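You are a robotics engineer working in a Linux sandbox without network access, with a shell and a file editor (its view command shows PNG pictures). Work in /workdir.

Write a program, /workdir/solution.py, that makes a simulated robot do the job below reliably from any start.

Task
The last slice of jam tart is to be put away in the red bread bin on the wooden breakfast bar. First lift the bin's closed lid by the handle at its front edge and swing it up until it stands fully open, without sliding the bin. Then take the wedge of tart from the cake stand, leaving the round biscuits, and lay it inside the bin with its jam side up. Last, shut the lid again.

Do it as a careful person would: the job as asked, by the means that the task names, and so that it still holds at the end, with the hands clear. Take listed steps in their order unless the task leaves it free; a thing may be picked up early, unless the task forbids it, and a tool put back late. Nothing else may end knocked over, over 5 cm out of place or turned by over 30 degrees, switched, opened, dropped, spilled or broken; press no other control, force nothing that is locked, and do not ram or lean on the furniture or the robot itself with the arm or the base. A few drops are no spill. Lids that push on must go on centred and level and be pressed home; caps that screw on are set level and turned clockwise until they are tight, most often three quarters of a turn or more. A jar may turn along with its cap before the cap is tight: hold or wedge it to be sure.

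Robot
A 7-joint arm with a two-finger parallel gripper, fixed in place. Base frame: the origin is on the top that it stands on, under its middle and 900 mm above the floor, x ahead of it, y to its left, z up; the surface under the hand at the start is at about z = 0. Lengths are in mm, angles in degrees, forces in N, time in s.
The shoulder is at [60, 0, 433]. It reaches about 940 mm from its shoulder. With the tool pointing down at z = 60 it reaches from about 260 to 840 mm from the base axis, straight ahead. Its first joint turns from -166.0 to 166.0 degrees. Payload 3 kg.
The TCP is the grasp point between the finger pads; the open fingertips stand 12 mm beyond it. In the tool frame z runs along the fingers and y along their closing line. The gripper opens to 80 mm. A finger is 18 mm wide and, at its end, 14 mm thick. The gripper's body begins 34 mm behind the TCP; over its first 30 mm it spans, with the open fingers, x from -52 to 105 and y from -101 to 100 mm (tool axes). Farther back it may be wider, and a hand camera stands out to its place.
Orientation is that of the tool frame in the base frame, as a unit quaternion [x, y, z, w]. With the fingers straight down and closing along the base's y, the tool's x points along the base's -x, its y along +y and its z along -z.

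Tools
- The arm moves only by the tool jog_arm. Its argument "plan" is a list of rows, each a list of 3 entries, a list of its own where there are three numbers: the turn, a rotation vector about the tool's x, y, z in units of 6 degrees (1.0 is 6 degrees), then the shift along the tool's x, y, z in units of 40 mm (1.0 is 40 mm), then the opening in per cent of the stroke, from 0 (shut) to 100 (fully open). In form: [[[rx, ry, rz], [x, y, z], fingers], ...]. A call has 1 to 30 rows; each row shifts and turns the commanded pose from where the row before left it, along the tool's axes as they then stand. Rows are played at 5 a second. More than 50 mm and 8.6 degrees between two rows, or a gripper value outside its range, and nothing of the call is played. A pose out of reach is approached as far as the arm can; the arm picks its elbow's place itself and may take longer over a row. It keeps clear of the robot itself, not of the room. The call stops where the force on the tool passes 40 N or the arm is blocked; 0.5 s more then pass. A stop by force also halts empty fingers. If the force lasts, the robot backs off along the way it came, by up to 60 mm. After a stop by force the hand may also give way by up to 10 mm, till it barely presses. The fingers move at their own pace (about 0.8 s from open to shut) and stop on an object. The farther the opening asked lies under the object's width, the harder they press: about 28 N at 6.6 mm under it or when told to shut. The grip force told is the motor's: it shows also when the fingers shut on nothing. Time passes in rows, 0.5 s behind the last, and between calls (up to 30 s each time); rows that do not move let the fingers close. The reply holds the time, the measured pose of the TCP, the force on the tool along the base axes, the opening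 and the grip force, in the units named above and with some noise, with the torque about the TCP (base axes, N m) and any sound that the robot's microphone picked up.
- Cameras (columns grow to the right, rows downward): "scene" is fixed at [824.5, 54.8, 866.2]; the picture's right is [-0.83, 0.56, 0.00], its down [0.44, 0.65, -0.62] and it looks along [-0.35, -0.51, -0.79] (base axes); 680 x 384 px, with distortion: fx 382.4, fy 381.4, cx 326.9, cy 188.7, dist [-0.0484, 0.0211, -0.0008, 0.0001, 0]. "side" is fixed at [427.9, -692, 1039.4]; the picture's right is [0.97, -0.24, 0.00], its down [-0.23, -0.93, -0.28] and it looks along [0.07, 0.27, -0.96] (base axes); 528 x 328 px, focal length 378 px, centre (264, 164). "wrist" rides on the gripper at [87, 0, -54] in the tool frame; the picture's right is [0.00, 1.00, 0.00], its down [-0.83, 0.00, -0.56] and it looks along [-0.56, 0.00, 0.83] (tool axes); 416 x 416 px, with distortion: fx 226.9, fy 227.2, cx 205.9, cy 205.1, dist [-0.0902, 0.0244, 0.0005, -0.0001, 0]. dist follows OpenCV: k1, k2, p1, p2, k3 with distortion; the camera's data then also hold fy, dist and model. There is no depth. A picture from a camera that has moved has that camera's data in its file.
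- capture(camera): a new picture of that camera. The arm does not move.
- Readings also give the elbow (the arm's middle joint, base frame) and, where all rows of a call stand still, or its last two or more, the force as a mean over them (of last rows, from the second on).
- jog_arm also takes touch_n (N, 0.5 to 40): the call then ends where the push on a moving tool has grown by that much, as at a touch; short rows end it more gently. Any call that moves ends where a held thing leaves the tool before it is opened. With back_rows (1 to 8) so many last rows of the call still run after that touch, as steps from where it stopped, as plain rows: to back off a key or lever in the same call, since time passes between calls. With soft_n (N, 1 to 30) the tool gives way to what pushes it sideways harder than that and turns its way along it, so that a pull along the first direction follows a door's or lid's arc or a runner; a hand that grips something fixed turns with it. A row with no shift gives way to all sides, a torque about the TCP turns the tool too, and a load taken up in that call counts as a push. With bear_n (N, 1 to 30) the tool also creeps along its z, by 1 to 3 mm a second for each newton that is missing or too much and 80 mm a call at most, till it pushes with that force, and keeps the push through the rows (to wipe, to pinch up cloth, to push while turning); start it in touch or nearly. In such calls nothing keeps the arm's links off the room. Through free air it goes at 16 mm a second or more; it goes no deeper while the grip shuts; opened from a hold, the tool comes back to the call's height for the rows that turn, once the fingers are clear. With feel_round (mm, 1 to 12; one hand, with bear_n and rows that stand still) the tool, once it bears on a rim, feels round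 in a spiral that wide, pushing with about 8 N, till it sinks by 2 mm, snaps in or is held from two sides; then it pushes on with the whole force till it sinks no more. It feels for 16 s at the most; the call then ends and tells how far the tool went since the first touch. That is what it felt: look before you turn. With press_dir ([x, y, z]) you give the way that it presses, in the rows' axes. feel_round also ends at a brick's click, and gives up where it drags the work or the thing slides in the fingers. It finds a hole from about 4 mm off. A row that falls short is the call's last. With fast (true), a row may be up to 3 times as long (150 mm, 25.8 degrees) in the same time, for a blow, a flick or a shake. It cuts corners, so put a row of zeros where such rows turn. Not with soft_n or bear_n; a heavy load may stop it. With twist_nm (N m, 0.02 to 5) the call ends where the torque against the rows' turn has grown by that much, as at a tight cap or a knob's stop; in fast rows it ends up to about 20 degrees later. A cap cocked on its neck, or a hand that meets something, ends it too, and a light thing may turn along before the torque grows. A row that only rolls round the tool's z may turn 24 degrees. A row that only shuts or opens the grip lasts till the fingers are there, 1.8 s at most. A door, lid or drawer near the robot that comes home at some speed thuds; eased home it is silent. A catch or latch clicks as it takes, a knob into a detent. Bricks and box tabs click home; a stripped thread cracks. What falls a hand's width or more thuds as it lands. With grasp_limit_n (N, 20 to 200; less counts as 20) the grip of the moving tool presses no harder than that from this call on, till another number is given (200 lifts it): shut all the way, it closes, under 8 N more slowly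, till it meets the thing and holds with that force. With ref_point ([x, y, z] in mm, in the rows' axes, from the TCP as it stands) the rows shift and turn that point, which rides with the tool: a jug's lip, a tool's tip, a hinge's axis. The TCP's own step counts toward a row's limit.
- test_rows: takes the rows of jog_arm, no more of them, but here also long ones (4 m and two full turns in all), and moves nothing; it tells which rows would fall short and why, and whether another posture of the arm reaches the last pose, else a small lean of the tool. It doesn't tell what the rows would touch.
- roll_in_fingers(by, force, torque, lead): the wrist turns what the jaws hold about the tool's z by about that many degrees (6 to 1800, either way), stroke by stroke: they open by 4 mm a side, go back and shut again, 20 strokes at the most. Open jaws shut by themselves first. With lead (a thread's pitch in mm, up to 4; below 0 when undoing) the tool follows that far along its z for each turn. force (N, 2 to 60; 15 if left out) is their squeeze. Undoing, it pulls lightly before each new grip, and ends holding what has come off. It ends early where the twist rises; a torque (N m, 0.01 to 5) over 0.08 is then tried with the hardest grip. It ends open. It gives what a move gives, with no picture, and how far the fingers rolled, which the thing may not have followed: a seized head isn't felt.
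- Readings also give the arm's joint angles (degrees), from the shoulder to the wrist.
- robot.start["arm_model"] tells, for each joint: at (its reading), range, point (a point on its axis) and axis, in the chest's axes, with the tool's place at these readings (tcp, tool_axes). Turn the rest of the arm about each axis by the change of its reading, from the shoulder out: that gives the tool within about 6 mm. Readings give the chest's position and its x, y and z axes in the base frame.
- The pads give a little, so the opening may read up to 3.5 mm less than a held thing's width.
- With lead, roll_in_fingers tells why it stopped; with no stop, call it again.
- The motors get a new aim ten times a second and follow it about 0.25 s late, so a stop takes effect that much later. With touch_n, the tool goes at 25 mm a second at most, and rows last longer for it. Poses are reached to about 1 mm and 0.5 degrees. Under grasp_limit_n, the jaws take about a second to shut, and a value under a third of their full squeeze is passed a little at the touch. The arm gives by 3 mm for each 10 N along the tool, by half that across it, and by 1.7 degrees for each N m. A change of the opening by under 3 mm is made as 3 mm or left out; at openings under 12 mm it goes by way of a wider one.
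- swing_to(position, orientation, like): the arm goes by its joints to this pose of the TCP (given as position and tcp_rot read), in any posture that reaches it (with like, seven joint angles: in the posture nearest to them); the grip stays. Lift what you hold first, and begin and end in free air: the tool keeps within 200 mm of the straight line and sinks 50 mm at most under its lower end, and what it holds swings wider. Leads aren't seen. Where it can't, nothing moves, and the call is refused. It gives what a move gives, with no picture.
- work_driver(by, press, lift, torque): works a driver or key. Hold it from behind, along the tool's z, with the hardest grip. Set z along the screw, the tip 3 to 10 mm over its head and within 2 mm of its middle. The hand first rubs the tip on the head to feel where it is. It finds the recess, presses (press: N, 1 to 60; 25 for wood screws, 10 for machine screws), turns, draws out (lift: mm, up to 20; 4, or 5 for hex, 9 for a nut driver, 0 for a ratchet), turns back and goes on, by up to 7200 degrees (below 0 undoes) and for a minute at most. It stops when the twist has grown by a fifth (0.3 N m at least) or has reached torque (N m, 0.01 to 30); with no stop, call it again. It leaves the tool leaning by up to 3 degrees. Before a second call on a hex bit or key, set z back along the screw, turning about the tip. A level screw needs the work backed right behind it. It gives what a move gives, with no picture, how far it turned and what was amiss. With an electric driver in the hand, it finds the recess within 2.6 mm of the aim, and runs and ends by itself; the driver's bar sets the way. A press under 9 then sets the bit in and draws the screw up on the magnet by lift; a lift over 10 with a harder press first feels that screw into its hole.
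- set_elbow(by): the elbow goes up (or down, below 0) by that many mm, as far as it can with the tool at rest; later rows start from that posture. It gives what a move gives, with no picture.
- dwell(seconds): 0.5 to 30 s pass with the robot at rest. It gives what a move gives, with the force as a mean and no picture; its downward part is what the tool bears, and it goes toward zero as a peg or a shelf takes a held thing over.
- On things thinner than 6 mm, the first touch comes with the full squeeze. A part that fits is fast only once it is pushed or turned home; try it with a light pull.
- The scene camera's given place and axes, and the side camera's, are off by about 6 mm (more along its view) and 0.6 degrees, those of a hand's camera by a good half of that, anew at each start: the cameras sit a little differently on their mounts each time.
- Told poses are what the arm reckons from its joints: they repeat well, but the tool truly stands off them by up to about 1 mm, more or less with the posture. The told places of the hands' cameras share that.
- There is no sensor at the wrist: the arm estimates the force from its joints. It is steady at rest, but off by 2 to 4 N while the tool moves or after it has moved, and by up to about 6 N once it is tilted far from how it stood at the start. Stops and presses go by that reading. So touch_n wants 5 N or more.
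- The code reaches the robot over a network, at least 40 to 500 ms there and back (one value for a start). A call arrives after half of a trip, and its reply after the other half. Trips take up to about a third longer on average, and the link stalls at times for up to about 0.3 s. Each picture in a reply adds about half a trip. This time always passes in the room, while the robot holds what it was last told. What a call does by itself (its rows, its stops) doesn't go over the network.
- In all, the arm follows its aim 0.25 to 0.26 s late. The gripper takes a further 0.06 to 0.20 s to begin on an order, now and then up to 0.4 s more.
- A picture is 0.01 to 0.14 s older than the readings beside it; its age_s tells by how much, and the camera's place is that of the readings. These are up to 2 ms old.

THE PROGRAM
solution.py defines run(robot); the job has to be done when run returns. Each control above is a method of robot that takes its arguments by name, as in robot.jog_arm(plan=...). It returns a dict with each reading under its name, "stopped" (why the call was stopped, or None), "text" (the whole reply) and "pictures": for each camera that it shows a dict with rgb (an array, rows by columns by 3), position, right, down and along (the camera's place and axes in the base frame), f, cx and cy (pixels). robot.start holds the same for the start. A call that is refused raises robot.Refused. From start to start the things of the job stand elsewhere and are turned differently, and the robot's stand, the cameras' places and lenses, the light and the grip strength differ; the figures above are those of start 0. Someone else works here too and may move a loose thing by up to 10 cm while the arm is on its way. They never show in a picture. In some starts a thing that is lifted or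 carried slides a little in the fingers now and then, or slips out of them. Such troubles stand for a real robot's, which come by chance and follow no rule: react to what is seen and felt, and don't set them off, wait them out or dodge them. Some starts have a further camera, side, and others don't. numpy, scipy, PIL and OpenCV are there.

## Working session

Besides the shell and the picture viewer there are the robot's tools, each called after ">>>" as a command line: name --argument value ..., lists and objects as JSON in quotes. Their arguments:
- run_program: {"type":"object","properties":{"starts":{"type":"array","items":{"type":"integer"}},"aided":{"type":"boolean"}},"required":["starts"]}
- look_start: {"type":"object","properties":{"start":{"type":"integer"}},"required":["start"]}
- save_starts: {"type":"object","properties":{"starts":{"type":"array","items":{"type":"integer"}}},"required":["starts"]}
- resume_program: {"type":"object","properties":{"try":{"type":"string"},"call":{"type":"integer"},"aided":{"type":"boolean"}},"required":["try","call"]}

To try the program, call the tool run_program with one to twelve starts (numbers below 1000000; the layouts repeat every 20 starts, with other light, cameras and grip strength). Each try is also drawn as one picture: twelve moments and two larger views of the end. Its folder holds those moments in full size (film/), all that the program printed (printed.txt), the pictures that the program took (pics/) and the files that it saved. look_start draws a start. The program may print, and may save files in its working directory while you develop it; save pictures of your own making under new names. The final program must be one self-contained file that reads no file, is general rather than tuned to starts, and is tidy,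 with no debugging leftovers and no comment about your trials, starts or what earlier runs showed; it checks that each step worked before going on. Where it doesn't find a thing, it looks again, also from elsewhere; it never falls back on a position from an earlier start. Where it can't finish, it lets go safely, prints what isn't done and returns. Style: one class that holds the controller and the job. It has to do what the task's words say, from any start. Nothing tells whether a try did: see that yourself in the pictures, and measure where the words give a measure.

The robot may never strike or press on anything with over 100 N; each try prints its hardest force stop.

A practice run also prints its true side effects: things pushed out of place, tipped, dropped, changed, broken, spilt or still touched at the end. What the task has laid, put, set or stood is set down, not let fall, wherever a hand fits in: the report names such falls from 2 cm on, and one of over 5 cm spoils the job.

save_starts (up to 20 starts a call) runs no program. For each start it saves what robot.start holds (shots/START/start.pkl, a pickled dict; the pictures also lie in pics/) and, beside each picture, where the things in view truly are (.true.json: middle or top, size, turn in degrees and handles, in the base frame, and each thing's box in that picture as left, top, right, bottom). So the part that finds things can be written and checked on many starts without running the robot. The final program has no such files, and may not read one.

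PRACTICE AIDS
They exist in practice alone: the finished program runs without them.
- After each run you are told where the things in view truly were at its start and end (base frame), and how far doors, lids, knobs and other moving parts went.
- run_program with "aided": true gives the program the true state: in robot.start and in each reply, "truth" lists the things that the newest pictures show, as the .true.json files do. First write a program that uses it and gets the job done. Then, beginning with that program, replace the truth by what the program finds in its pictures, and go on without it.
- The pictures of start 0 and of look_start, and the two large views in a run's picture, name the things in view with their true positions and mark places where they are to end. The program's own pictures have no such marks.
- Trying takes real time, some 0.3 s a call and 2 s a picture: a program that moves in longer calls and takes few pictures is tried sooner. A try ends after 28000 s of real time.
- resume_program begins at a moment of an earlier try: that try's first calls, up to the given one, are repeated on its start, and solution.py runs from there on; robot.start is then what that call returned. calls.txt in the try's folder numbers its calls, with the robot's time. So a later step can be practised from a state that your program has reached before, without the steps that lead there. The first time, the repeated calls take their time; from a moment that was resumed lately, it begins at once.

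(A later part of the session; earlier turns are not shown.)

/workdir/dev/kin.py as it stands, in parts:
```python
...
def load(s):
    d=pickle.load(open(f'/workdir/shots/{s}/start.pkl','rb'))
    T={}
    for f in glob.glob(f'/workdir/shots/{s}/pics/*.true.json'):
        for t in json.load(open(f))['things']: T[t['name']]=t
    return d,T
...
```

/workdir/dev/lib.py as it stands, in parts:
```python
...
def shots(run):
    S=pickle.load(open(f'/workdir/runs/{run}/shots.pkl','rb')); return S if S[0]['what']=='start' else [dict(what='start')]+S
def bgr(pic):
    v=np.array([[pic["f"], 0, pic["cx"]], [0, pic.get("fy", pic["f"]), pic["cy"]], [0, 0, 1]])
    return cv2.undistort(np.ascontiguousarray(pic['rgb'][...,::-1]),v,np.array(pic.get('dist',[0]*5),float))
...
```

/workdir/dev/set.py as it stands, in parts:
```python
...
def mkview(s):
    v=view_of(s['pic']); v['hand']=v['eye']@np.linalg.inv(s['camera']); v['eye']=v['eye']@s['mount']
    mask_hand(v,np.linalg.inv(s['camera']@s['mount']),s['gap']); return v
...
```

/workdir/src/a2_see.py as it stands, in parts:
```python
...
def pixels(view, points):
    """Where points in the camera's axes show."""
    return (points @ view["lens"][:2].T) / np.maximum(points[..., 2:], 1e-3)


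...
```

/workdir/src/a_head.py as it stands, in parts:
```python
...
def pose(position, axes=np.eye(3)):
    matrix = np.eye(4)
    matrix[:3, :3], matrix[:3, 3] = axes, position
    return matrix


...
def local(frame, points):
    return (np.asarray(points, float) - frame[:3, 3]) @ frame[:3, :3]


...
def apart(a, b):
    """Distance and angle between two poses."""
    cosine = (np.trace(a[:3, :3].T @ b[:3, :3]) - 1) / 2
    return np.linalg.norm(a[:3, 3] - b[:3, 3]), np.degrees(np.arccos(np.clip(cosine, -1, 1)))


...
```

```bash
cd /workdir && cat src/d_look.py src/e_job.py src/y_run.py
```

```text
    # ------------------------------------------------------------ looking

    def look(self, camera="wrist"):
        """A new view. One from the hand is corrected for the camera's seat and has the fingers masked."""
        view = view_of(self.robot.capture(camera=camera)["pictures"][camera])
        if camera == "wrist":
            if len(self.pad_views) < 9 and self.squeeze < 0.5:
                self.calibrate(dict(lens=view["lens"], light=view["light"], gap=self.gap))
            view["hand"] = view["eye"] @ np.linalg.inv(self.camera)
            view["eye"] = view["eye"] @ self.mount
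            mask_hand(view, np.linalg.inv(self.camera @ self.mount), self.gap)
        return view

    def calibrate(self, view):
        """Works out how the hand's camera sits on its mount from where the finger pads show."""
        seen, (points, directions) = np.linalg.inv(self.camera), pad_edges(view["gap"])
        normals = across(view, seen, points, directions)[1]
        spots = pixels(view, apply(seen, points) - MOUNT_SHIFTS[:, None])
        soft = cv2.GaussianBlur(view["light"], (0, 0), 1.5)
        self.pad_scores += (sample(soft, spots + 3 * normals) - sample(soft, spots - 3 * normals)).mean(axis=1)
        self.pad_views.append(view)
        rough = pose(MOUNT_SHIFTS[self.pad_scores.argmax()])
        values, share = fit_edges(self.pad_views, "light", lambda view, _: pad_edges(view["gap"]),
                                  lambda values, _: np.linalg.inv(self.camera @ rough @ nudge(values)),
                                  np.array([6, 6, 6, 0.4, 0.4, 0.4]), (4, 2, 2))
        if share > 0.5:
            self.mount = rough @ nudge(values)

    def look_from_above(self, target, distance, facing=None):
        """Takes the open hand to where its camera sees the target. False if it can't get there."""
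        if self.opening < 80:
            self.fingers(80)
        return self.take_up(self.view_options(target, distance, facing), hollow=self.lid_is(LID_OPEN, 5)) is not None

    def survey(self, with_stand):
        """Finds the bin roughly, and the stand if asked: with all cameras, from here and then from elsewhere."""
        bin_found, stand_found = False, not with_stand
        for bearing in (None, 0, 50, -50, 100, -100):
            if bearing is not None and not self.look_from_above(turn(UP, bearing) @ (600, 0, STAND_Z), 520):
                continue
            views = [self.look(camera) for camera in self.cameras]
            if not bin_found:
                share, frame = max((spot_bin(view, self.lid) for view in views), key=lambda find: find[0])
                if share > 0.6:
                    self.bin, self.bin_views, bin_found = frame, [], True
            if not stand_found:
                share, middle = max((spot_stand(view, (150, 0), 950) for view in views), key=lambda find: find[0])
                if share > 0.25:
                    self.stand, stand_found = middle, True
            if bin_found and stand_found:
                return
        raise RuntimeError("the cake stand was not found" if bin_found else "the bread bin was not found")

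    def see_bin(self, view):
        """Refines the bin's pose and the lid's angle by a view from the hand. False if it isn't as expected."""
        def fit(views, guess):
            return fit_model(views, "red", [view["model"] for view in views], 8, guess,
                             (15, 15, 0.3, 0.03, 0.03, 4), (16, 8, 4, 2))

        view["model"] = bin_model(self.lid)
        frame, share = fit([view], self.bin)
        lid = lid_angle(view, frame, self.lid)
        if lid is None:
            return False
        if self.lid_is(lid, 3):
            lid = self.lid
        else:
            view["model"] = bin_model(lid)
            frame, share = fit([view], self.bin)
        if share < 0.5:
            return False
        unmoved = apart(frame, self.bin)[0] < 8
        self.bin_views = self.bin_views[-3:] * bool(unmoved) + [view]
        self.bin, self.lid = upright(fit(self.bin_views, frame)[0], 0), lid
        return True

    def study_bin(self):
        """Measures the bin and its lid from above, searching anew if need be. Returns the view."""
        for distance in (420, 500, 360):
            self.look_from_above(apply(self.bin, (70, 0, 130)), distance, -self.bin[:3, :3] @ (0.55, 0, 0.83))
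            view = self.look()
            if self.see_bin(view):
                return view
            self.survey(with_stand=False)
        raise RuntimeError("the bread bin could not be measured")

    def lid_is(self, angle, within):
        return abs(self.lid - angle) <= within

    def support(self, place):
        """The height of what lies under a place: the stand's plate, the bin's floor or the bar."""
        x, y, _ = local(self.bin, place)
        if np.linalg.norm(place[:2] - self.stand[:2]) < STAND_RADIUS - 10 and place[2] > STAND_Z - 30:
            return STAND_Z
        return HINGE_Z if BIN_BACK < x < LID_RADIUS and abs(y) < BIN_INNER_HALF else BAR_Z

    def see_tart(self, view):
        """Finds the tart, lying jam up, where it was or anywhere else in the view. False if it doesn't show."""
        def fit(guess):
            frame, share = fit_tart(view, guess, (8, 8, 0.5, 0.1, 0.1, 8))
            colours = tart_colours(view, frame, 3) if share > 0.5 else [()]
            if min(map(len, colours)) < 5 or np.median(colours[0]) < np.median(colours[1]) + 0.14:
                return 0.0, None, None
            return share, upright(frame, guess[2, 3]), np.mean([np.median(part) for part in colours])

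        finds = [(0.0, None, None) if self.tart is None else fit(self.tart)]
        if finds[0][0] < 0.6:
            for guess in tart_guesses(view, STAND_Z, 260) + tart_guesses(view, BAR_Z, 260):
                spot = pixels(view, local(view["eye"], apply(guess, TART_TOP * UP)))
                floor = max(self.support(on_level(view, spot, z + TART_TOP)) for z in (STAND_Z, HINGE_Z))
                for z in (floor, 0.0) if floor == BAR_Z else (floor,):
                    finds.append(fit(flat_pose(*on_level(view, spot, z + TART_TOP)[:2], z, yaw_of(guess))))
        share, frame, level = max(finds, key=lambda find: find[0])
        if share:
            self.tart, self.crust_level = frame, level
        return share > 0

    def find_tart(self):
        """Looks for the tart where it was last seen, then on the stand, in the bin and around them."""
        into_bin = -self.bin[:3, :3] @ (0.6, 0, 0.8)
        side = np.sign(local(self.bin, self.stand)[1])
        places = [(self.stand, None)] + [(apply(self.bin, place), into_bin) for place in (
            (90, 0, HINGE_Z), (230, side * 200, BAR_Z), (240, side * 420, BAR_Z), (200, -side * 150, BAR_Z))]
        if self.tart is not None:
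            places.insert(0, (self.tart[:3, 3], None if self.tart[2, 3] == STAND_Z else into_bin))
        for distance in (320, 230):
            for place, facing in places:
                if self.look_from_above(place, distance, facing):
                    view = self.look()
                    share, middle = spot_stand(view, self.stand, 120)
                    if share > 0.4:
                        self.stand = middle
                    if self.see_tart(view):
                        return
        raise RuntimeError("the tart is nowhere to be seen with its jam side up")

    def tart_match(self, view, frame):
        """For the pixels that a tart at this pose would cover: whether they have its colours."""
        pastry, jam = tart_colours(view, frame, 6)
        return np.concatenate([pastry > self.crust_level, jam < self.crust_level])

    def see_held(self, taken):
        """How the tart, once at `taken` in the tool frame, hangs now: by how many degrees its crust has
        tipped down, and how far its lowest point has sunk."""
        view = self.look()
        level = view["hand"] @ taken
        pads = pose((BALANCE, 0, TART_TOP / 2))
        best = (-np.inf, 0, level)
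        for tip, slide in itertools.product(range(-32, 33, 8), (0, 4, 8)):
            frame = shifted(level @ pads @ pose((0, 0, 0), turn((0, 1, 0), tip)) @ np.linalg.inv(pads), -slide * UP)
            score = np.where(self.tart_match(view, frame), 1, -2).sum() - 2 * abs(tip) - 4 * slide
            if score > best[0]:
                best = (score, tip, frame)
        _, tip, frame = best
        return tip, level[2, 3] - apply(frame, TART_OUTLINE)[:, 2].min()

    def tart_is_inside(self):
        """Whether the tart lies on the bin's floor, clear of the lid's way."""
        x, y, _ = local(self.bin, apply(self.tart, TART_OUTLINE)).T
        return self.tart[2, 3] == HINGE_Z and x.max() < LID_RADIUS - 7 and np.abs(y).max() < BIN_INNER_HALF

    # ------------------------------------------------------------ the lid

    def grasp_handle(self, hold):
        """Goes in from the stand-off, aiming anew by each picture, and shuts the fingers on the handle."""
        planned = self.bin @ handle_grip(hold, self.lid)
        self.opening = HANDLE_OPENING
        for back in (55, 0):
            if not self.see_bin(self.look()):
                return False
            grip = self.bin @ handle_grip(hold, self.lid)
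            if apart(grip, planned)[0] > 25:
                return False
            if not (self.glide([backed(grip, back)]) if back else self.feel([grip], 5, 12)):
                return False
        self.wait(0.5)
        self.fingers(0)
        self.wait(0.5)
        return self.has_handle()

    def has_handle(self):
        return 5 < self.gap < 13 and self.squeeze > 8

    def note_lid(self, hold):
        """Takes the lid's angle from where the fingers hold its handle."""
        x, _, z = local(self.bin, apply(self.tool, local(handle_grip(hold, 0), handle_point(0, hold[-1]))))
        self.lid = float(np.clip(np.degrees(np.arctan2(z - HINGE_Z, x)) - HANDLE_ANGLE, 0, LID_OPEN))

    def swing_lid(self, hold, end):
        """Leads the held lid round its hinge, slowly at the last, and eases it against its stop."""
        def grips(angles):
            return [self.bin @ handle_grip(hold, angle) for angle in angles]

        way = np.sign(end - self.lid)
        for short, slow in ((50, False), (30, False), (10, False), (2, True)):
            if way * (end - self.lid) > short + 1:
                goals = grips(np.linspace(self.lid, end - way * short, 9)[1:])
                arrived = self.feel(goals, 2.5, 10, held=True) if slow else self.glide(goals, held=True)
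                self.note_lid(hold)
                if not arrived or not self.has_handle():
                    return
        for _ in range(4):
            before = self.tool
            self.glide(grips([end + 1.5 * way]), step=0.6, held=True, touch_n=6)
            self.note_lid(hold)
            if apart(self.tool, before)[0] < 1 or not self.has_handle():
                return

    def move_lid(self, end):
        """Takes the lid by its handle to the angle `end`. False if it doesn't get there."""
        for _ in range(3):
            hold = self.take_up(self.lid_options(self.lid, end))
            if hold is not None:
                stand_off = self.tool
                try:
                    if self.grasp_handle(hold):
                        self.swing_lid(hold, end)
                        stand_off = backed(self.tool, 90)
                finally:
                    self.fingers(HANDLE_OPENING)
                    self.glide(between(self.tool, stand_off, 4)[:1], step=8)
                    self.glide([stand_off])
            if hold is None or not self.see_bin(self.look()):
                self.study_bin()
            if self.lid_is(end, 1.5):
                return True
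            if end == 0 and self.lid_is(5, 4):
                break
        return False

    # ------------------------------------------------------------ the tart

    def reach_tart(self, grip):
        """Lowers the open fingers round the tart, aiming anew by each picture. False if it isn't there."""
        planned = self.tart
        for height in (50, 23, 0):
            if not self.see_tart(self.look()) or np.any(np.greater(apart(self.tart, planned), (15, 12))):
                return False
            goal = shifted(self.tart @ grip, height * UP)
            if not (self.glide([goal], step=12) if height else self.feel([goal], 3, 8)):
                return False
        match = self.tart_match(self.look(), self.tart)
        return match.sum() > 0.65 * len(match)

    def pinch_tart(self, opening):
        """Shuts the fingers to the opening, or a little more if they touch nothing, and lets them settle.
        False if nothing is held."""
        for deeper in (0, 1, 2, 3):
            self.fingers(opening - deeper)
            forces = []
            while len(forces) < 4 or (max(forces[-4:]) > 3 and len(forces) < 16):
                self.wait(0.5)
                forces.append(self.squeeze)
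            self.opening = self.gap - 0.3       # any other opening could set the jaws moving again
            if np.mean(forces[-4:]) > 0.3:
                return True
            self.fingers(self.opening + 4)
        return False

    def has_tart(self):
        """Whether the fingers still press on it. The grip is so light that one low reading tells nothing."""
        for _ in range(4):
            if self.squeeze > 0.35:
                return True
            self.wait(0.5)
        return False

    def move_held(self, goals, step, **how):
        """Carries the tart through the poses, going on after a light touch or a false alarm of its loss.
        False if it is lost or the hand gets no farther."""
        for _ in range(4):
            arrived = self.glide(goals, step=step, spin=3, **how)
            mild = any(words in (self.stopped or "") for words in ("held thing", "as was asked"))
            if not self.has_tart():
                return False
            if arrived or not mild:
                return arrived
            goals = self.remaining(goals)
        return False

    def carry_tart(self, path):
        """Lifts the tart, carries it along the path and sets it down. If it hangs badly at first or the way
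        is barred, it is put back. Returns by how many degrees it tipped."""
        taken = np.linalg.inv(path[0]) @ self.tart
        tip, sag = 0, 0.0
        for first, last, step in ((1, 2, 4), (2, 7, 12), (7, 11, 12), (11, 16, 12)):
            going = self.move_held([shifted(goal, min(sag, 15) * UP) for goal in path[first:last]], step)
            self.tart = upright(self.tool @ taken, self.support(self.tool[:3, 3]))
            if going:
                tip, sag = self.see_held(taken)
            if not going or (first == 1 and sag > 10):
                if self.has_tart():
                    self.move_held(self.remaining(path[::-1]), 4, touch_n=8)
                return tip
        self.move_held(path[-1:], 2.5, touch_n=8)
        return tip

    def put_tart(self):
        """Takes the tart from where it lies and lays it in the bin."""
        pinch, squash = BALANCE, SQUASH
        self.find_tart()
        for _ in range(8):
            self.ground = min(BAR_Z, self.tart[2, 3])
            choice = self.take_up(self.carry_options(self.tart, pinch), hollow=True)
            if choice is not None:
                grip, route = choice
                wide = self.opening = tart_width(pinch) + 7
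                path = None
                try:
                    if self.reach_tart(grip):
                        taken = np.linalg.inv(self.tart) @ self.tool
                        if self.pinch_tart(tart_width(pinch + taken[0, 3] - grip[0, 3]) - squash):
                            path = self.carry_path(self.tart, taken, route)
                            tip = self.carry_tart(path)
                            pinch = np.clip(pinch + np.clip(tip / 6, -3, 3), BALANCE - 5, BALANCE + 5)
                            squash = min(squash + 0.2, SQUASH + 0.6)
                finally:
                    self.fingers(wide + 1)
                if path is not None and apart(self.tool, path[-1])[0] < 20:
                    self.glide(self.way_out(path), step=12)
                else:
                    self.glide([shifted(self.tool, 30 * UP)], step=10)
            self.find_tart()
            if self.tart_is_inside():
                return
        raise RuntimeError("the tart could not be carried over")

    # ------------------------------------------------------------ the whole job

    def run(self):
        steps = ["open the lid", "lay the tart in the bin", "shut the lid"]
        done = 0
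        try:
            self.survey(with_stand=True)
            self.study_bin()
            for _ in range(2):
                done = 0
                if not self.move_lid(LID_OPEN):
                    raise RuntimeError("the lid does not stand fully open")
                done = 1
                self.put_tart()
                done = 2
                shut = self.move_lid(0.0)
                self.tart = None
                view = self.study_bin()
                if shut and self.lid_is(0, 1.5) and not self.see_tart(view):
                    print("Done: the tart lies in the bin and the lid is shut.")
                    return
            raise RuntimeError("the lid is not shut over the tart")
        except (RuntimeError, self.robot.Refused) as trouble:
            print(f"Not done: {', '.join(steps[done:])} ({trouble}).")


def run(robot):
    TartJob(robot).run()
```

```bash
cd /workdir && cat src/z_dev.py src/z_res.py src/r1.py src/x_base.py; cat dev/summ.py dev/ed.py dev/v.py dev/lib.py dev/set.py dev/ev7.py; ls runs/029_start3 runs/020_start7; du -sh runs shots
```

```text
import pickle, time, traceback
np.set_printoptions(precision=1, suppress=True, linewidth=200)
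SK = flat_pose(0, 1.55, 0, -1.9)
class Dev(TartJob):
    truth = {}
    shots = []
    clock = 0
    def note(self, reply):
        super().note(reply); self.text = reply.get('text', ''); self.clock = reply.get('clock', 0)
        for t in reply.get('truth', []): self.truth[t['name']] = t
        if self.stopped: self.say('   stop:', self.stopped[:50], 'F', self.force)
        if 'sound' in self.text.lower() or 'heard' in self.text.lower(): self.say('   text:', self.text[-160:])
    def say(self, *a):
        with open('log.txt', 'a') as f: print(f'{self.clock:.0f}', *a, file=f)
    def look(self, camera='wrist'):
        cap = self.robot.capture; keep = {}
        r = cap(camera=camera)
        for t in r.get('truth', []): self.truth[t['name']] = t
        class R:
            def capture(s, camera): return r
        robot, self.robot = self.robot, R()
        try: view = super().look(camera)
        finally: self.robot = robot
        self.shots.append(dict(what=camera, by=traceback.extract_stack()[-2].name, pic=r['pictures'][camera], tool=self.tool, gap=self.gap, squeeze=self.squeeze, camera=self.camera, mount=self.mount, bin=self.bin, tart=self.tart, lid=self.lid, stand=self.stand, clock=self.clock,
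                               truth={k: v for k, v in self.truth.items() if k.startswith(('bread', 'jam', 'cake'))}))
        return view
    def tb(self):
        if 'bread bin' not in self.truth: return None
        piv = self.truth['bread bin lid']['pivot']; return flat_pose(piv[0], piv[1], 0, self.truth['bread bin']['yaw'] - 90)
    def tt(self):
        t = self.truth.get('jam tart slice'); return t and flat_pose(*t['centre'][:2], t['foot_top_z'][0], t['yaw']) @ SK
    def err(self, F, T):
        if T is None or F is None: return ''
        d = np.linalg.inv(T) @ F; return np.array([*d[:3, 3], yaw_of(d)])
    def see_bin(self, view):
        old = self.bin; ok = super().see_bin(view)
        self.say(f'#{len(self.shots)-1} bin', ok, 'lid', round(self.lid, 1), 'd', self.err(self.bin, old)[[0, 1, 3]], 'err', self.err(self.bin, self.tb()), self.truth.get('bread bin lid', {}).get('now', '')); return ok
    def see_tart(self, view):
        old = self.tart; ok = super().see_tart(view)
        self.say(f'#{len(self.shots)-1} tart', ok, *(('sh', round(fit_tart(view, self.tart, (2, 2, .5, .1, .1, 2))[1], 2), 'd', self.err(self.tart, old), 'err', self.err(self.tart, self.tt())) if ok else ())); return ok
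    def see_held(self, taken):
        tip, sag = super().see_held(taken); t = self.truth.get('jam tart slice', {})
        self.say(f'#{len(self.shots)-1} held', tip, round(sag, 1), f'{self.gap}/{self.squeeze}', 'tilt', t.get('tilt', ''), 'slid', self.err(self.tool @ taken, self.tt())); return tip, sag
    def has_tart(self):
        ok = super().has_tart()
        if not ok: self.say('LOST at', self.tool[:3, 3])
        return ok
    def reach_tart(self, grip):
        ok = super().reach_tart(grip); self.say('reach', ok, *([round(self.last_match, 2)] if self.shots[-1]['tool'][2, 3] < self.tart[2, 3] + 25 else [])); return ok
    last_match = 0
    def tart_match(self, view, frame):
        m = super().tart_match(view, frame); self.last_match = m.mean() if len(m) else 0; return m
    def take_up(self, options, hollow=False):
        c = super().take_up(options, hollow)
        if c is None: self.say('NO OPTION', traceback.extract_stack()[-2].name)
        elif isinstance(c, tuple) and len(c) == 5: self.say('hold', c)
        elif isinstance(c, tuple): self.say('grip', -np.sign(c[0][0, 0]), round(np.degrees(np.arcsin(c[0][0, 2]))), np.round(c[1]))
        return c
    def note_lid(self, hold):
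        super().note_lid(hold); self.say(' lid', round(self.lid, 1), 'F', self.force, f'{self.gap}/{self.squeeze}')
    def pinch_tart(self, width):
        self.trace = []; ok = super().pinch_tart(width)
        T = self.tt(); self.say('pinch', ok, 'W', round(width, 1), 'asked', round(self.opening, 1), 'hand', '' if T is None else local(T, self.tool[:3, 3]), ' '.join(self.trace)); self.trace = None; return ok
    trace = None
    def wait(self, seconds):
        super().wait(seconds)
        if self.trace is not None: self.trace.append(f'{self.gap}/{self.squeeze}')
    def fingers(self, opening):
        super().fingers(opening)
        if self.trace is not None: self.trace.append(f'[{opening:.1f}] {self.gap}/{self.squeeze}')
    def swing(self, goal):
        ok = super().swing(goal); d = np.degrees(self.q - goal)
        if not ok or abs(d).max() > 8: self.say('swing', ok, d, self.stopped)
        return ok
    def in_reach(self, goals):
        ok = super().in_reach(goals)
        if not ok: self.say('not in reach')
        return ok

def run(robot):
    job = Dev.__new__(Dev); job.__init__(robot)
    try: job.run()
    finally:
        job.say('mount', job.mount[:3, 3], Rotation.from_matrix(job.mount[:3, :3]).as_rotvec(degrees=True))
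        pickle.dump(job.shots, open('shots.pkl', 'wb'))

def resumed(robot, folder, cls=None):
    """dev only: a job that goes on from a moment of an earlier try"""
    import re
    cls = cls or Dev
    S = pickle.load(open(f'/workdir/runs/{folder}/shots.pkl', 'rb'))
    st = pickle.load(open('/workdir/shots/%d/start.pkl' % (int(folder.split('start')[1]) % 20), 'rb'))
    now = robot.start
    class R:
        start = st
    job = cls.__new__(cls); job.__init__(R); job.robot = robot
    s = [s for s in S if s['by'] == 'reach_tart'][-1]
    job.camera, job.mount, job.bin, job.stand, job.tart, job.lid = s['camera'], s['mount'], s['bin'], s['stand'], s['tart'], s['lid']
    job.pad_views = [0] * 9
    job.note(robot.dwell(seconds=0.5)); job.opening = job.gap - 0.3
    return job
def run(robot):
    job = resumed(robot, '020_start7')
    job.fingers(50); job.glide([shifted(job.tool, 40 * UP)])
    try: job.put_tart(); job.move_lid(0.0)
    finally: pickle.dump(job.shots, open('shots.pkl', 'wb'))


np.set_printoptions(precision=1, suppress=True, linewidth=200)
SK = flat_pose(0, 1.55, 0, -1.9)
class Ex(TartJob):
    truth = {}
    def note(self, reply):
        super().note(reply); self.clock = reply.get('clock', 0); self.reply = reply
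        for t in reply.get('truth', []): self.truth[t['name']] = t
    def say(self, *a):
        with open('log.txt', 'a') as f: print(*a, file=f)
    def tart_true(self):
        t = self.truth['jam tart slice']; return flat_pose(*t['centre'][:2], t['foot_top_z'][0], t['yaw']) @ SK
    def refresh(self):
        for t in self.robot.capture(camera='wrist').get('truth', []): self.truth[t['name']] = t
    def arrive(self, lean=0, pinch=13, flip=1):
        self.survey(with_stand=True); self.find_tart(); self.refresh()
        g = tart_grip(flip, lean, pinch); T = self.tart_true()
        self.take_up([(1, 0, [shifted(T @ g, 90 * UP), T @ g])])
        self.seat(lean, pinch, flip, (50, 25, 0))
    def seat(self, lean=0, pinch=13, flip=1, heights=(0,)):
        g = tart_grip(flip, lean, pinch); self.opening = tart_width(pinch) + 7
        for h in heights:
            self.refresh(); T = self.tart_true(); T[2, 3] = 100
            self.glide([shifted(T @ g, h * UP)], step=12)
        self.W = tart_width(pinch + local(T, self.tool[:3, 3])[0] - g[0, 3])
    def f(self): return f"{self.gap}/{self.squeeze}{'!' if self.stopped else ''}"
import sys,glob,re
for d in sorted(glob.glob(f'/workdir/runs/{sys.argv[1]}_*'),key=lambda d:int(d.split('start')[1])):
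    L=open(d+'/log.txt').read().splitlines(); print('==',d.split('/')[-1],open(d+'/printed.txt').read().strip()[:100] if 'Done:' not in open(d+'/printed.txt').read() else '')
    import numpy as np
    F=[np.linalg.norm([float(x) for x in re.search(r'F \[(.*?)\]',l).group(1).split()]) for l in L if '  lid ' in l]
    print('  maxF',round(max(F or [0]),1),'bin#',sum(' bin True' in l for l in L),[re.search(r'err (\[.*?\])',l).group(1) for l in L if ' bin True' in l and 'err [' in l][2:3],*[l.split(' ',1)[1] for l in L if ' hold ' in l or ' grip ' in l])
    for l in L:
        t=l.split(' ',1)[1]; show=any(k in t for k in ('pinch','NO OPT','swing','not in','bin False','LOST','text:'))
        if 'stop:' in t and 'changed' not in t and 'row 1: the held' not in t: show=True
        if 'tart False' in t and l is not L[-2]: show=True
        if 'tart True' in t:
            m=re.search(r' d \[(.*?)\]',t); sh=float(t.split('sh ')[1].split()[0])
            if sh<0.6 or (m and max(abs(float(x)) for x in m.group(1).split())>3.5): show=True
        if ' held ' in t and t[0]=='#':
            v=[float(x) for a in re.findall(r'\[(.*?)\]',t) for x in a.split()]+[float(x) for x in t.split()[2:4]]
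            if max(map(abs,v))>3: show=True
        if t.startswith('reach') and not(t.startswith('reach True') and float(t.split()[2])>0.8): show=True
        if show: print('  ',l.split(' ')[0],t[:190])
def sub(f,a,b,new):
    s=open(f).read(); i=s.index(a); j=s.index(b,i) if b else len(s); open(f,'w').write(s[:i]+new+s[j:])
def rep(f,a,b):
    s=open(f).read(); assert s.count(a)==1,(f,a,s.count(a)); open(f,'w').write(s.replace(a,b))
import sys
sys.path.insert(0,'/workdir/dev')
from lib import *
run=sys.argv[1]; idx=[int(a) for a in sys.argv[2].split(',')]; k=float(sys.argv[3]) if len(sys.argv)>3 else 1
S=pickle.load(open(f'/workdir/runs/{run}/shots.pkl','rb'))
ims=[]
for i in idx:
    im=bgr(S[i]['pic']); im=cv2.resize(im,None,fx=k,fy=k,interpolation=cv2.INTER_CUBIC)
    cv2.putText(im,f'#{i}',(4,16),0,0.6,(0,255,255),2); ims.append(im)
    t=S[i]['truth'].get('jam tart slice'); print(i,S[i]['by'],S[i]['clock'],t and {k:v for k,v in t.items() if k in('centre','size','yaw','foot_top_z','tilt')})
n=int(sys.argv[4]) if len(sys.argv)>4 else 3
while len(ims)%n: ims.append(ims[0]*0)
cv2.imwrite('/tmp/v.png',np.vstack([np.hstack(ims[i:i+n]) for i in range(0,len(ims),n)]))
import sys,pickle,glob,time
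sys.path.insert(0,'/workdir/dev')
from mont import mont
from scipy import ndimage
from scipy.spatial import ConvexHull
FAINT_EDGE=0.02
exec(open('/workdir/src/a_head.py').read())
exec(open('/workdir/src/a2_see.py').read())
np.set_printoptions(precision=2,suppress=True,linewidth=200)
def shots(run):
    S=pickle.load(open(f'/workdir/runs/{run}/shots.pkl','rb')); return S if S[0]['what']=='start' else [dict(what='start')]+S
def bgr(pic):
    v=np.array([[pic["f"], 0, pic["cx"]], [0, pic.get("fy", pic["f"]), pic["cy"]], [0, 0, 1]])
    return cv2.undistort(np.ascontiguousarray(pic['rgb'][...,::-1]),v,np.array(pic.get('dist',[0]*5),float))
def tartpose(s):
    t=s['truth']['jam tart slice']; return flat_pose(*t['centre'][:2],t['foot_top_z'][0],t['yaw'])
def binpose(s):
    piv=s['truth']['bread bin lid']['pivot']; return flat_pose(piv[0],piv[1],0,s['truth']['bread bin']['yaw']-90)
def dots(im,spots,k=1,col=(0,255,0),r=1):
    for p in spots:
        if np.all(np.abs(p)<5000): cv2.circle(im,tuple(int(round(v*16)) for v in (p+0.5)*k-0.5),16*r,col,-1,cv2.LINE_AA,4)
    return im
RUNS=['015_start11']+[f'016_start{i}' for i in (2,6,8,12,16,18)]

def calib(S,idx,spread=(6,6,6,.4,.4,.4)):
    v0=view_of(S[0]['pics']['wrist']) if 'pics' in S[0] else None
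    E=np.linalg.inv(S[0]['tool'])@v0['eye'] if v0 else pickle.load(open('/workdir/dev/mounts.pkl','rb'))[0]
    V=[dict(v0,gap=S[0]['gap'])] if v0 else []
    V+=[dict(view_of(S[i]['pic']),gap=S[i]['gap']) for i in idx]; sc=0; seen=np.linalg.inv(E)
    for v in V:
        P,D=pad_edges(v['gap']); _,n=across(v,seen,P,D); soft=cv2.GaussianBlur(v['light'],(0,0),1.5); q=pixels(v,apply(seen,P)-MOUNT_SHIFTS[:,None])
        sc=sc+(sample(soft,q+3*n)-sample(soft,q-3*n)).mean(1)
    C=pose(MOUNT_SHIFTS[sc.argmax()])
    val,share=fit_edges(V,'light',lambda v,s:pad_edges(v['gap']),lambda x,v:np.linalg.inv(E@C@nudge(x)),np.array(spread),(4,2,2))
    return E,C@nudge(val),share
def wview(s,E,mount):
    v=view_of(s['pic']); v['gap']=s['gap']; v['pic']=s['pic']; v['tool']=v['eye']@np.linalg.inv(E); v['eye']=v['eye']@mount
    mask_hand(v,np.linalg.inv(E@mount),s['gap']); return v
SK=flat_pose(0,1.55,0,-1.9)
def err(F,T): d=np.linalg.inv(T)@F; return np.array([*d[:3,3],yaw_of(d)])
import sys; sys.path.insert(0,'/workdir/dev')
from lib import *
def mkview(s):
    v=view_of(s['pic']); v['hand']=v['eye']@np.linalg.inv(s['camera']); v['eye']=v['eye']@s['mount']
    mask_hand(v,np.linalg.inv(s['camera']@s['mount']),s['gap']); return v
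def items(pats=('019','020','029'),by=('find_tart','reach_tart')):
    for p in pats:
        for d in sorted(glob.glob(f'/workdir/runs/{p}_*')):
            try: S=pickle.load(open(d+'/shots.pkl','rb'))
            except Exception: continue
            for i,s in enumerate(S):
                if s['what']=='wrist' and s['by'] in by and 'jam tart slice' in s['truth']: yield d.split('/')[-1].replace('start',''),i,s
def inview(v,T):
    q=pixels(v,local(v['eye'],apply(T,TART_OUTLINE+(0,0,15)))); return sample(v['clear'],q).mean()
from set import *
import collections
R=collections.defaultdict(list); rng=np.random.default_rng(0)
for name,i,s in items():
    t=s['truth']['jam tart slice']
    if t['tilt']>2 or name in('019_7','019_5','019_3','020_3'): continue
    T=tartpose(s)@SK; v=mkview(s)
    if inview(v,T)<0.99 or s['tool'][2,3]<T[2,3]+25: continue
    grp=('plate' if T[2,3]>90 else 'bin',  'far' if s['by']=='find_tart' else 'near')
    G=T@flat_pose(*rng.normal(0,2,2),0,rng.normal(0,2)); p0=v['pastry']
    for k in (0,0.3,0.5,0.7,1.0):
        v['pastry']=p0-k*v['red']; F,sh=fit_tart(v,G,(8,8,.5,.1,.1,8)); a,b=tart_colours(v,F,3)
        R[grp+(k,)].append([sh,*np.abs(err(F,T)[[0,1,3]]),np.median(a)-np.median(b) if len(b) else np.nan])
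for k in sorted(R):
    A=np.array(R[k]); print(k,len(A),'share min/10%/med',np.percentile(A[:,0],[0,10,50]),'err90',np.percentile(A[:,1:4],90,axis=0),'max',A[:,1:4].max(0),'contrast',np.nanpercentile(A[:,4],[0,10]))
runs/020_start7:
calls.txt
film.png
log.txt
printed.txt
shots.pkl
solution.py

runs/029_start3:
calls.txt
film.png
log.txt
printed.txt
shots.pkl
solution.py
543M	runs
53M	shots
```

```bash
cd /workdir && grep -n "" runs/029_start3/log.txt | sed -n 14,45p | cut -c1-170; echo; grep -n "" runs/020_start7/log.txt | sed -n 18,45p | cut -c1-150
```

```text
14:46 #7 tart True sh 0.64 d  err [0.6 1.3 0.  0.4]
15:50 grip -1.0 -12 [-89.  85. 245. 120.]
16:50 #8 tart True sh 0.76 d [-0.6 -0.2  0.   0.2] err [-0.   1.   0.   0.6]
17:52 #9 tart True sh 0.8 d [-0.3  0.3  0.  -0.1] err [-0.3  1.3  0.   0.5]
18:54 #10 tart True sh 0.76 d [ 0.2 -0.5  0.  -0.2] err [-0.1  0.8  0.   0.3]
19:56    stop: stopped in row 9: the force on the tool changed by F [ 0.1  0.4 -0.1]
20:58 reach True 0.87
21:59    stop: stopped in row 1: the held thing left the tool; th F [ 0.8 -1.   1.4]
22:64 pinch True W 40.4 asked 39.9 hand [ 4.5  0.2 15.3] [40.4] 40.2/1.3 40.2/1.5 40.2/1.0 40.2/0.6 40.2/1.2
23:66 #12 held 0 0.0 40.2/0.9 tilt 0 slid [-0.5 -0.5 -0.5  0.3]
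24:72 #13 held 0 0.2 40.2/1.2 tilt 0 slid [-0.4 -0.7 -1.1 -0.3]
25:81 LOST at [355.5 489.6  89.8]
26:86 LOST at [355.5 489.6  89.8]
27:91 #14 tart False
28:98 #15 tart False
29:106 #16 tart False
30:109 #17 tart False
31:112 #18 tart False
32:118 #19 tart False
33:120 #20 tart False
34:127 #21 tart False
35:134 #22 tart False
36:137 #23 tart False
37:141 #24 tart False
38:148 #25 tart False
39:148 mount [-1.6  1.2 -3.6] [-0.  -0.1  0.2]

18:51 reach False
19:58 #10 tart True sh 0.74 d [ 1.3  0.4  0.  -0.1] err [ 1.1 -0.3  0.  -0.1]
20:61 grip -1.0 -12 [-100.   85.  245.  120.]
21:61 #11 tart True sh 0.64 d [-1.6 -0.3  0.   0. ] err [-0.5 -0.6  0.  -0. ]
22:63 #12 tart True sh 0.74 d [ 0.4 -0.3  0.  -0.2] err [-0.  -0.9  0.  -0.2]
23:64 #13 tart True sh 0.68 d [-0.5 -0.1  0.   0.3] err [-0.5 -1.   0.   0.1]
24:67 reach True 0.92
25:75 pinch True W 39.7 asked 39.7 hand [ 5.2  0.6 15.3] [39.7] 39.0/8.4 40.2/1.5 39.9/1.4 39.9/0.7 39.9/1.1 39.9/1.0 39.9/0.8
26:77 #15 held 0 0.2 39.9/1.6 tilt 0 slid [-0.3  0.   0.4  0.1]
27:83    stop: stopped in row 25: the held thing left the tool; t F [ 1.1 -1.3  0.9]
28:83    text: xes: [[1.0, 0.0, 0.0], [0.0, 1.0, 0.0], [0.0, 0.0, 1.0]]
29:heard: thud
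30:stopped in row 25: the held thing left the tool; the commanded pose is now the measured one
31:88 LOST at [418.1 422.9 135.7]
32:92 LOST at [418.1 422.9 135.7]
33:97 #16 tart False
34:103 #17 tart False
35:110 #18 tart False
36:113 #19 tart False
37:116 #20 tart False
38:121 #21 tart False
39:124 #22 tart False
40:128 #23 tart False
41:132 #24 tart False
42:135 #25 tart False
43:138 #26 tart False
44:144 #27 tart False
45:144 mount [ 2.5 -1.8  8.9] [-0.1  0.2  0.1]
```

```bash
cd /workdir && python3 dev/v.py 029_start3 14,17,20 1.2 3 && cp /tmp/v.png /tmp/v1.png && python3 dev/v.py 020_start7 16,19,22 1.2 3 && python3 -c "
import cv2,numpy as np
cv2.imwrite('/tmp/v.png',np.vstack([cv2.imread('/tmp/v1.png'),cv2.imread('/tmp/v.png')]))"
```

```text
14 find_tart 91.3 {'centre': [397.0, 412.0, 14.0], 'size': [108.0, 57.0, 17.0], 'yaw': -65.0, 'tilt': 172, 'foot_top_z': [0.0, 29.0]}
17 find_tart 108.8 {'centre': [397.0, 412.0, 14.0], 'size': [108.0, 57.0, 17.0], 'yaw': -65.0, 'tilt': 172, 'foot_top_z': [0.0, 29.0]}
20 find_tart 120.1 {'centre': [397.0, 412.0, 14.0], 'size': [108.0, 57.0, 17.0], 'yaw': -65.0, 'tilt': 172, 'foot_top_z': [0.0, 29.0]}
16 find_tart 97.4 {'centre': [453.0, 435.0, 29.0], 'size': [108.0, 57.0, 17.0], 'yaw': -74.0, 'tilt': 180, 'foot_top_z': [20.0, 37.0]}
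19 find_tart 113.0 {'centre': [453.0, 435.0, 29.0], 'size': [108.0, 57.0, 17.0], 'yaw': -74.0, 'tilt': 180, 'foot_top_z': [20.0, 37.0]}
22 find_tart 123.7 {'centre': [453.0, 435.0, 29.0], 'size': [108.0, 57.0, 17.0], 'yaw': -74.0, 'tilt': 180, 'foot_top_z': [20.0, 37.0]}
```

View /tmp/v.png

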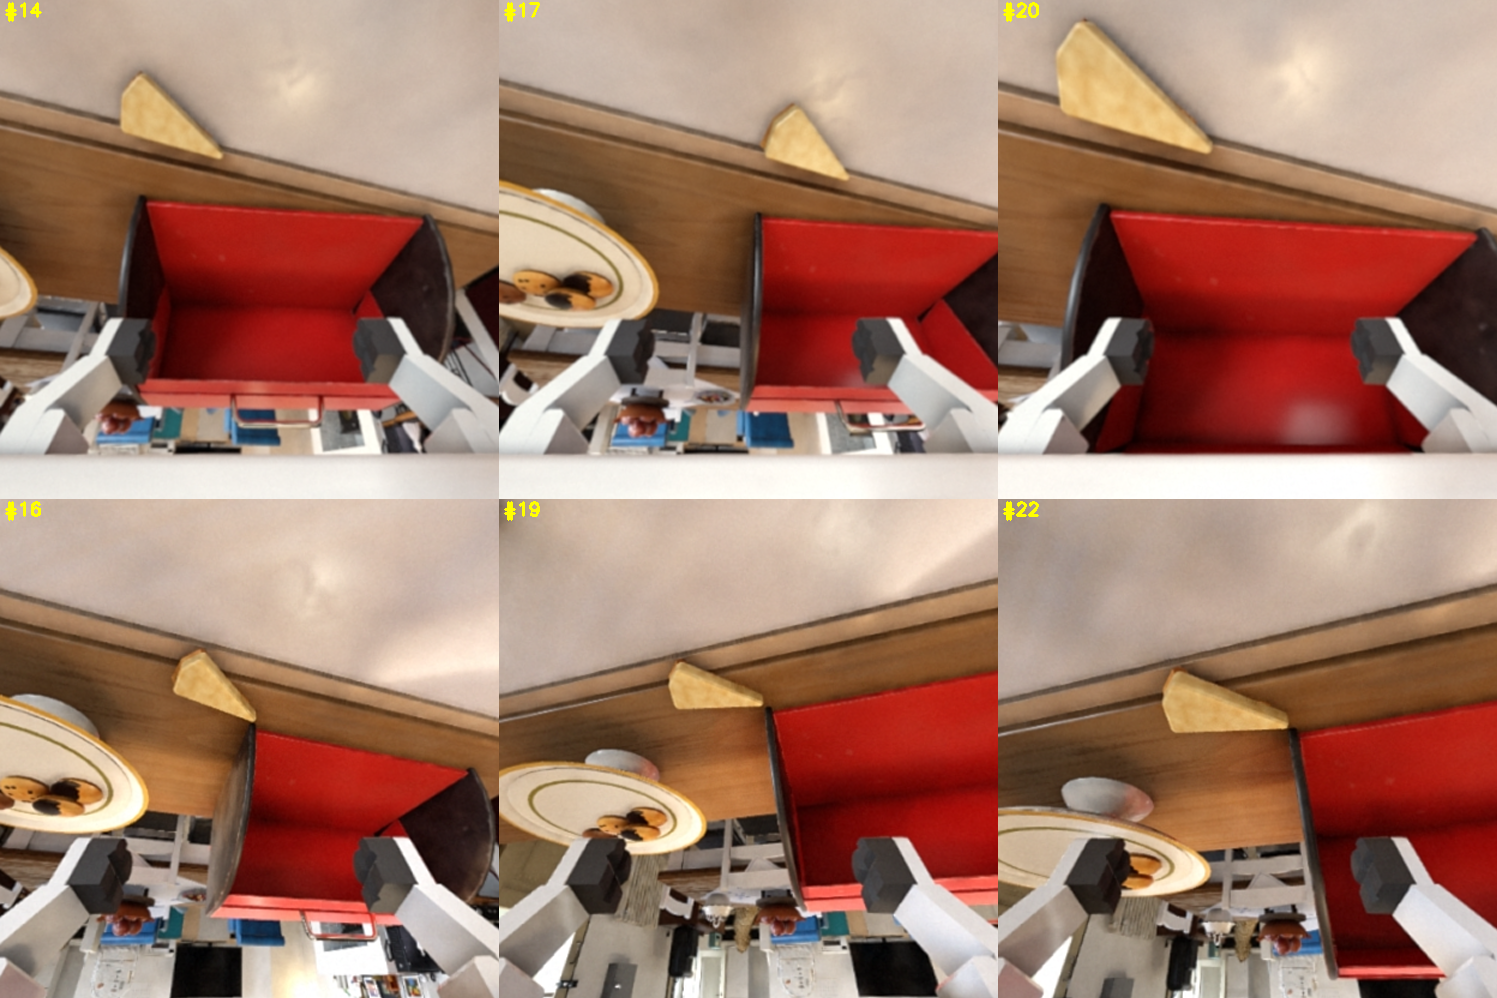

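```bash
cd /workdir/dev && cat > ch.py <<'E'
from set import *
pick=[('020_start7',19),('029_start3',14),('029_start13',8),('029_start13',None),('029_start14',None),('029_start25',None)]
rows=[]
for run,i in pick:
    S=pickle.load(open(f'/workdir/runs/{run}/shots.pkl','rb'))
    if i is None: i=[k for k,s in enumerate(S) if s['by']=='find_tart'][-1]
    s=S[i]; v=mkview(s); c=pixels(v,local(v['eye'],np.array(s['truth']['jam tart slice']['centre'])))
    im=bgr(s['pic']); b,g,r=np.moveaxis(cv2.GaussianBlur(im.astype(np.float32),(0,0),0.6),-1,0)
    d=apart(v['eye'],pose(s['truth']['jam tart slice']['centre']))[0]; h=int(227*80/d)
    crop=lambda a: cv2.resize(cv2.getRectSubPix(a,(2*h,2*h),tuple(map(float,c))),(200,200),interpolation=cv2.INTER_CUBIC)
    chans=[v['pastry'],v['pastry']-v['red'],(np.minimum(g,r)-b)/200,(3*g-r-2*b)/300,(3*g-r-2*b)/(g+200)*1.3]
    out=[crop(im)]
    for a in chans:
        a=crop(a.astype(np.float32)); out.append(cv2.applyColorMap(np.clip((a+0.3)*255,0,255).astype(np.uint8),cv2.COLORMAP_TURBO))
    rows.append(np.hstack(out))
cv2.imwrite('/tmp/v.png',np.vstack(rows))
E
python3 ch.py
```

```text
(no output)
```

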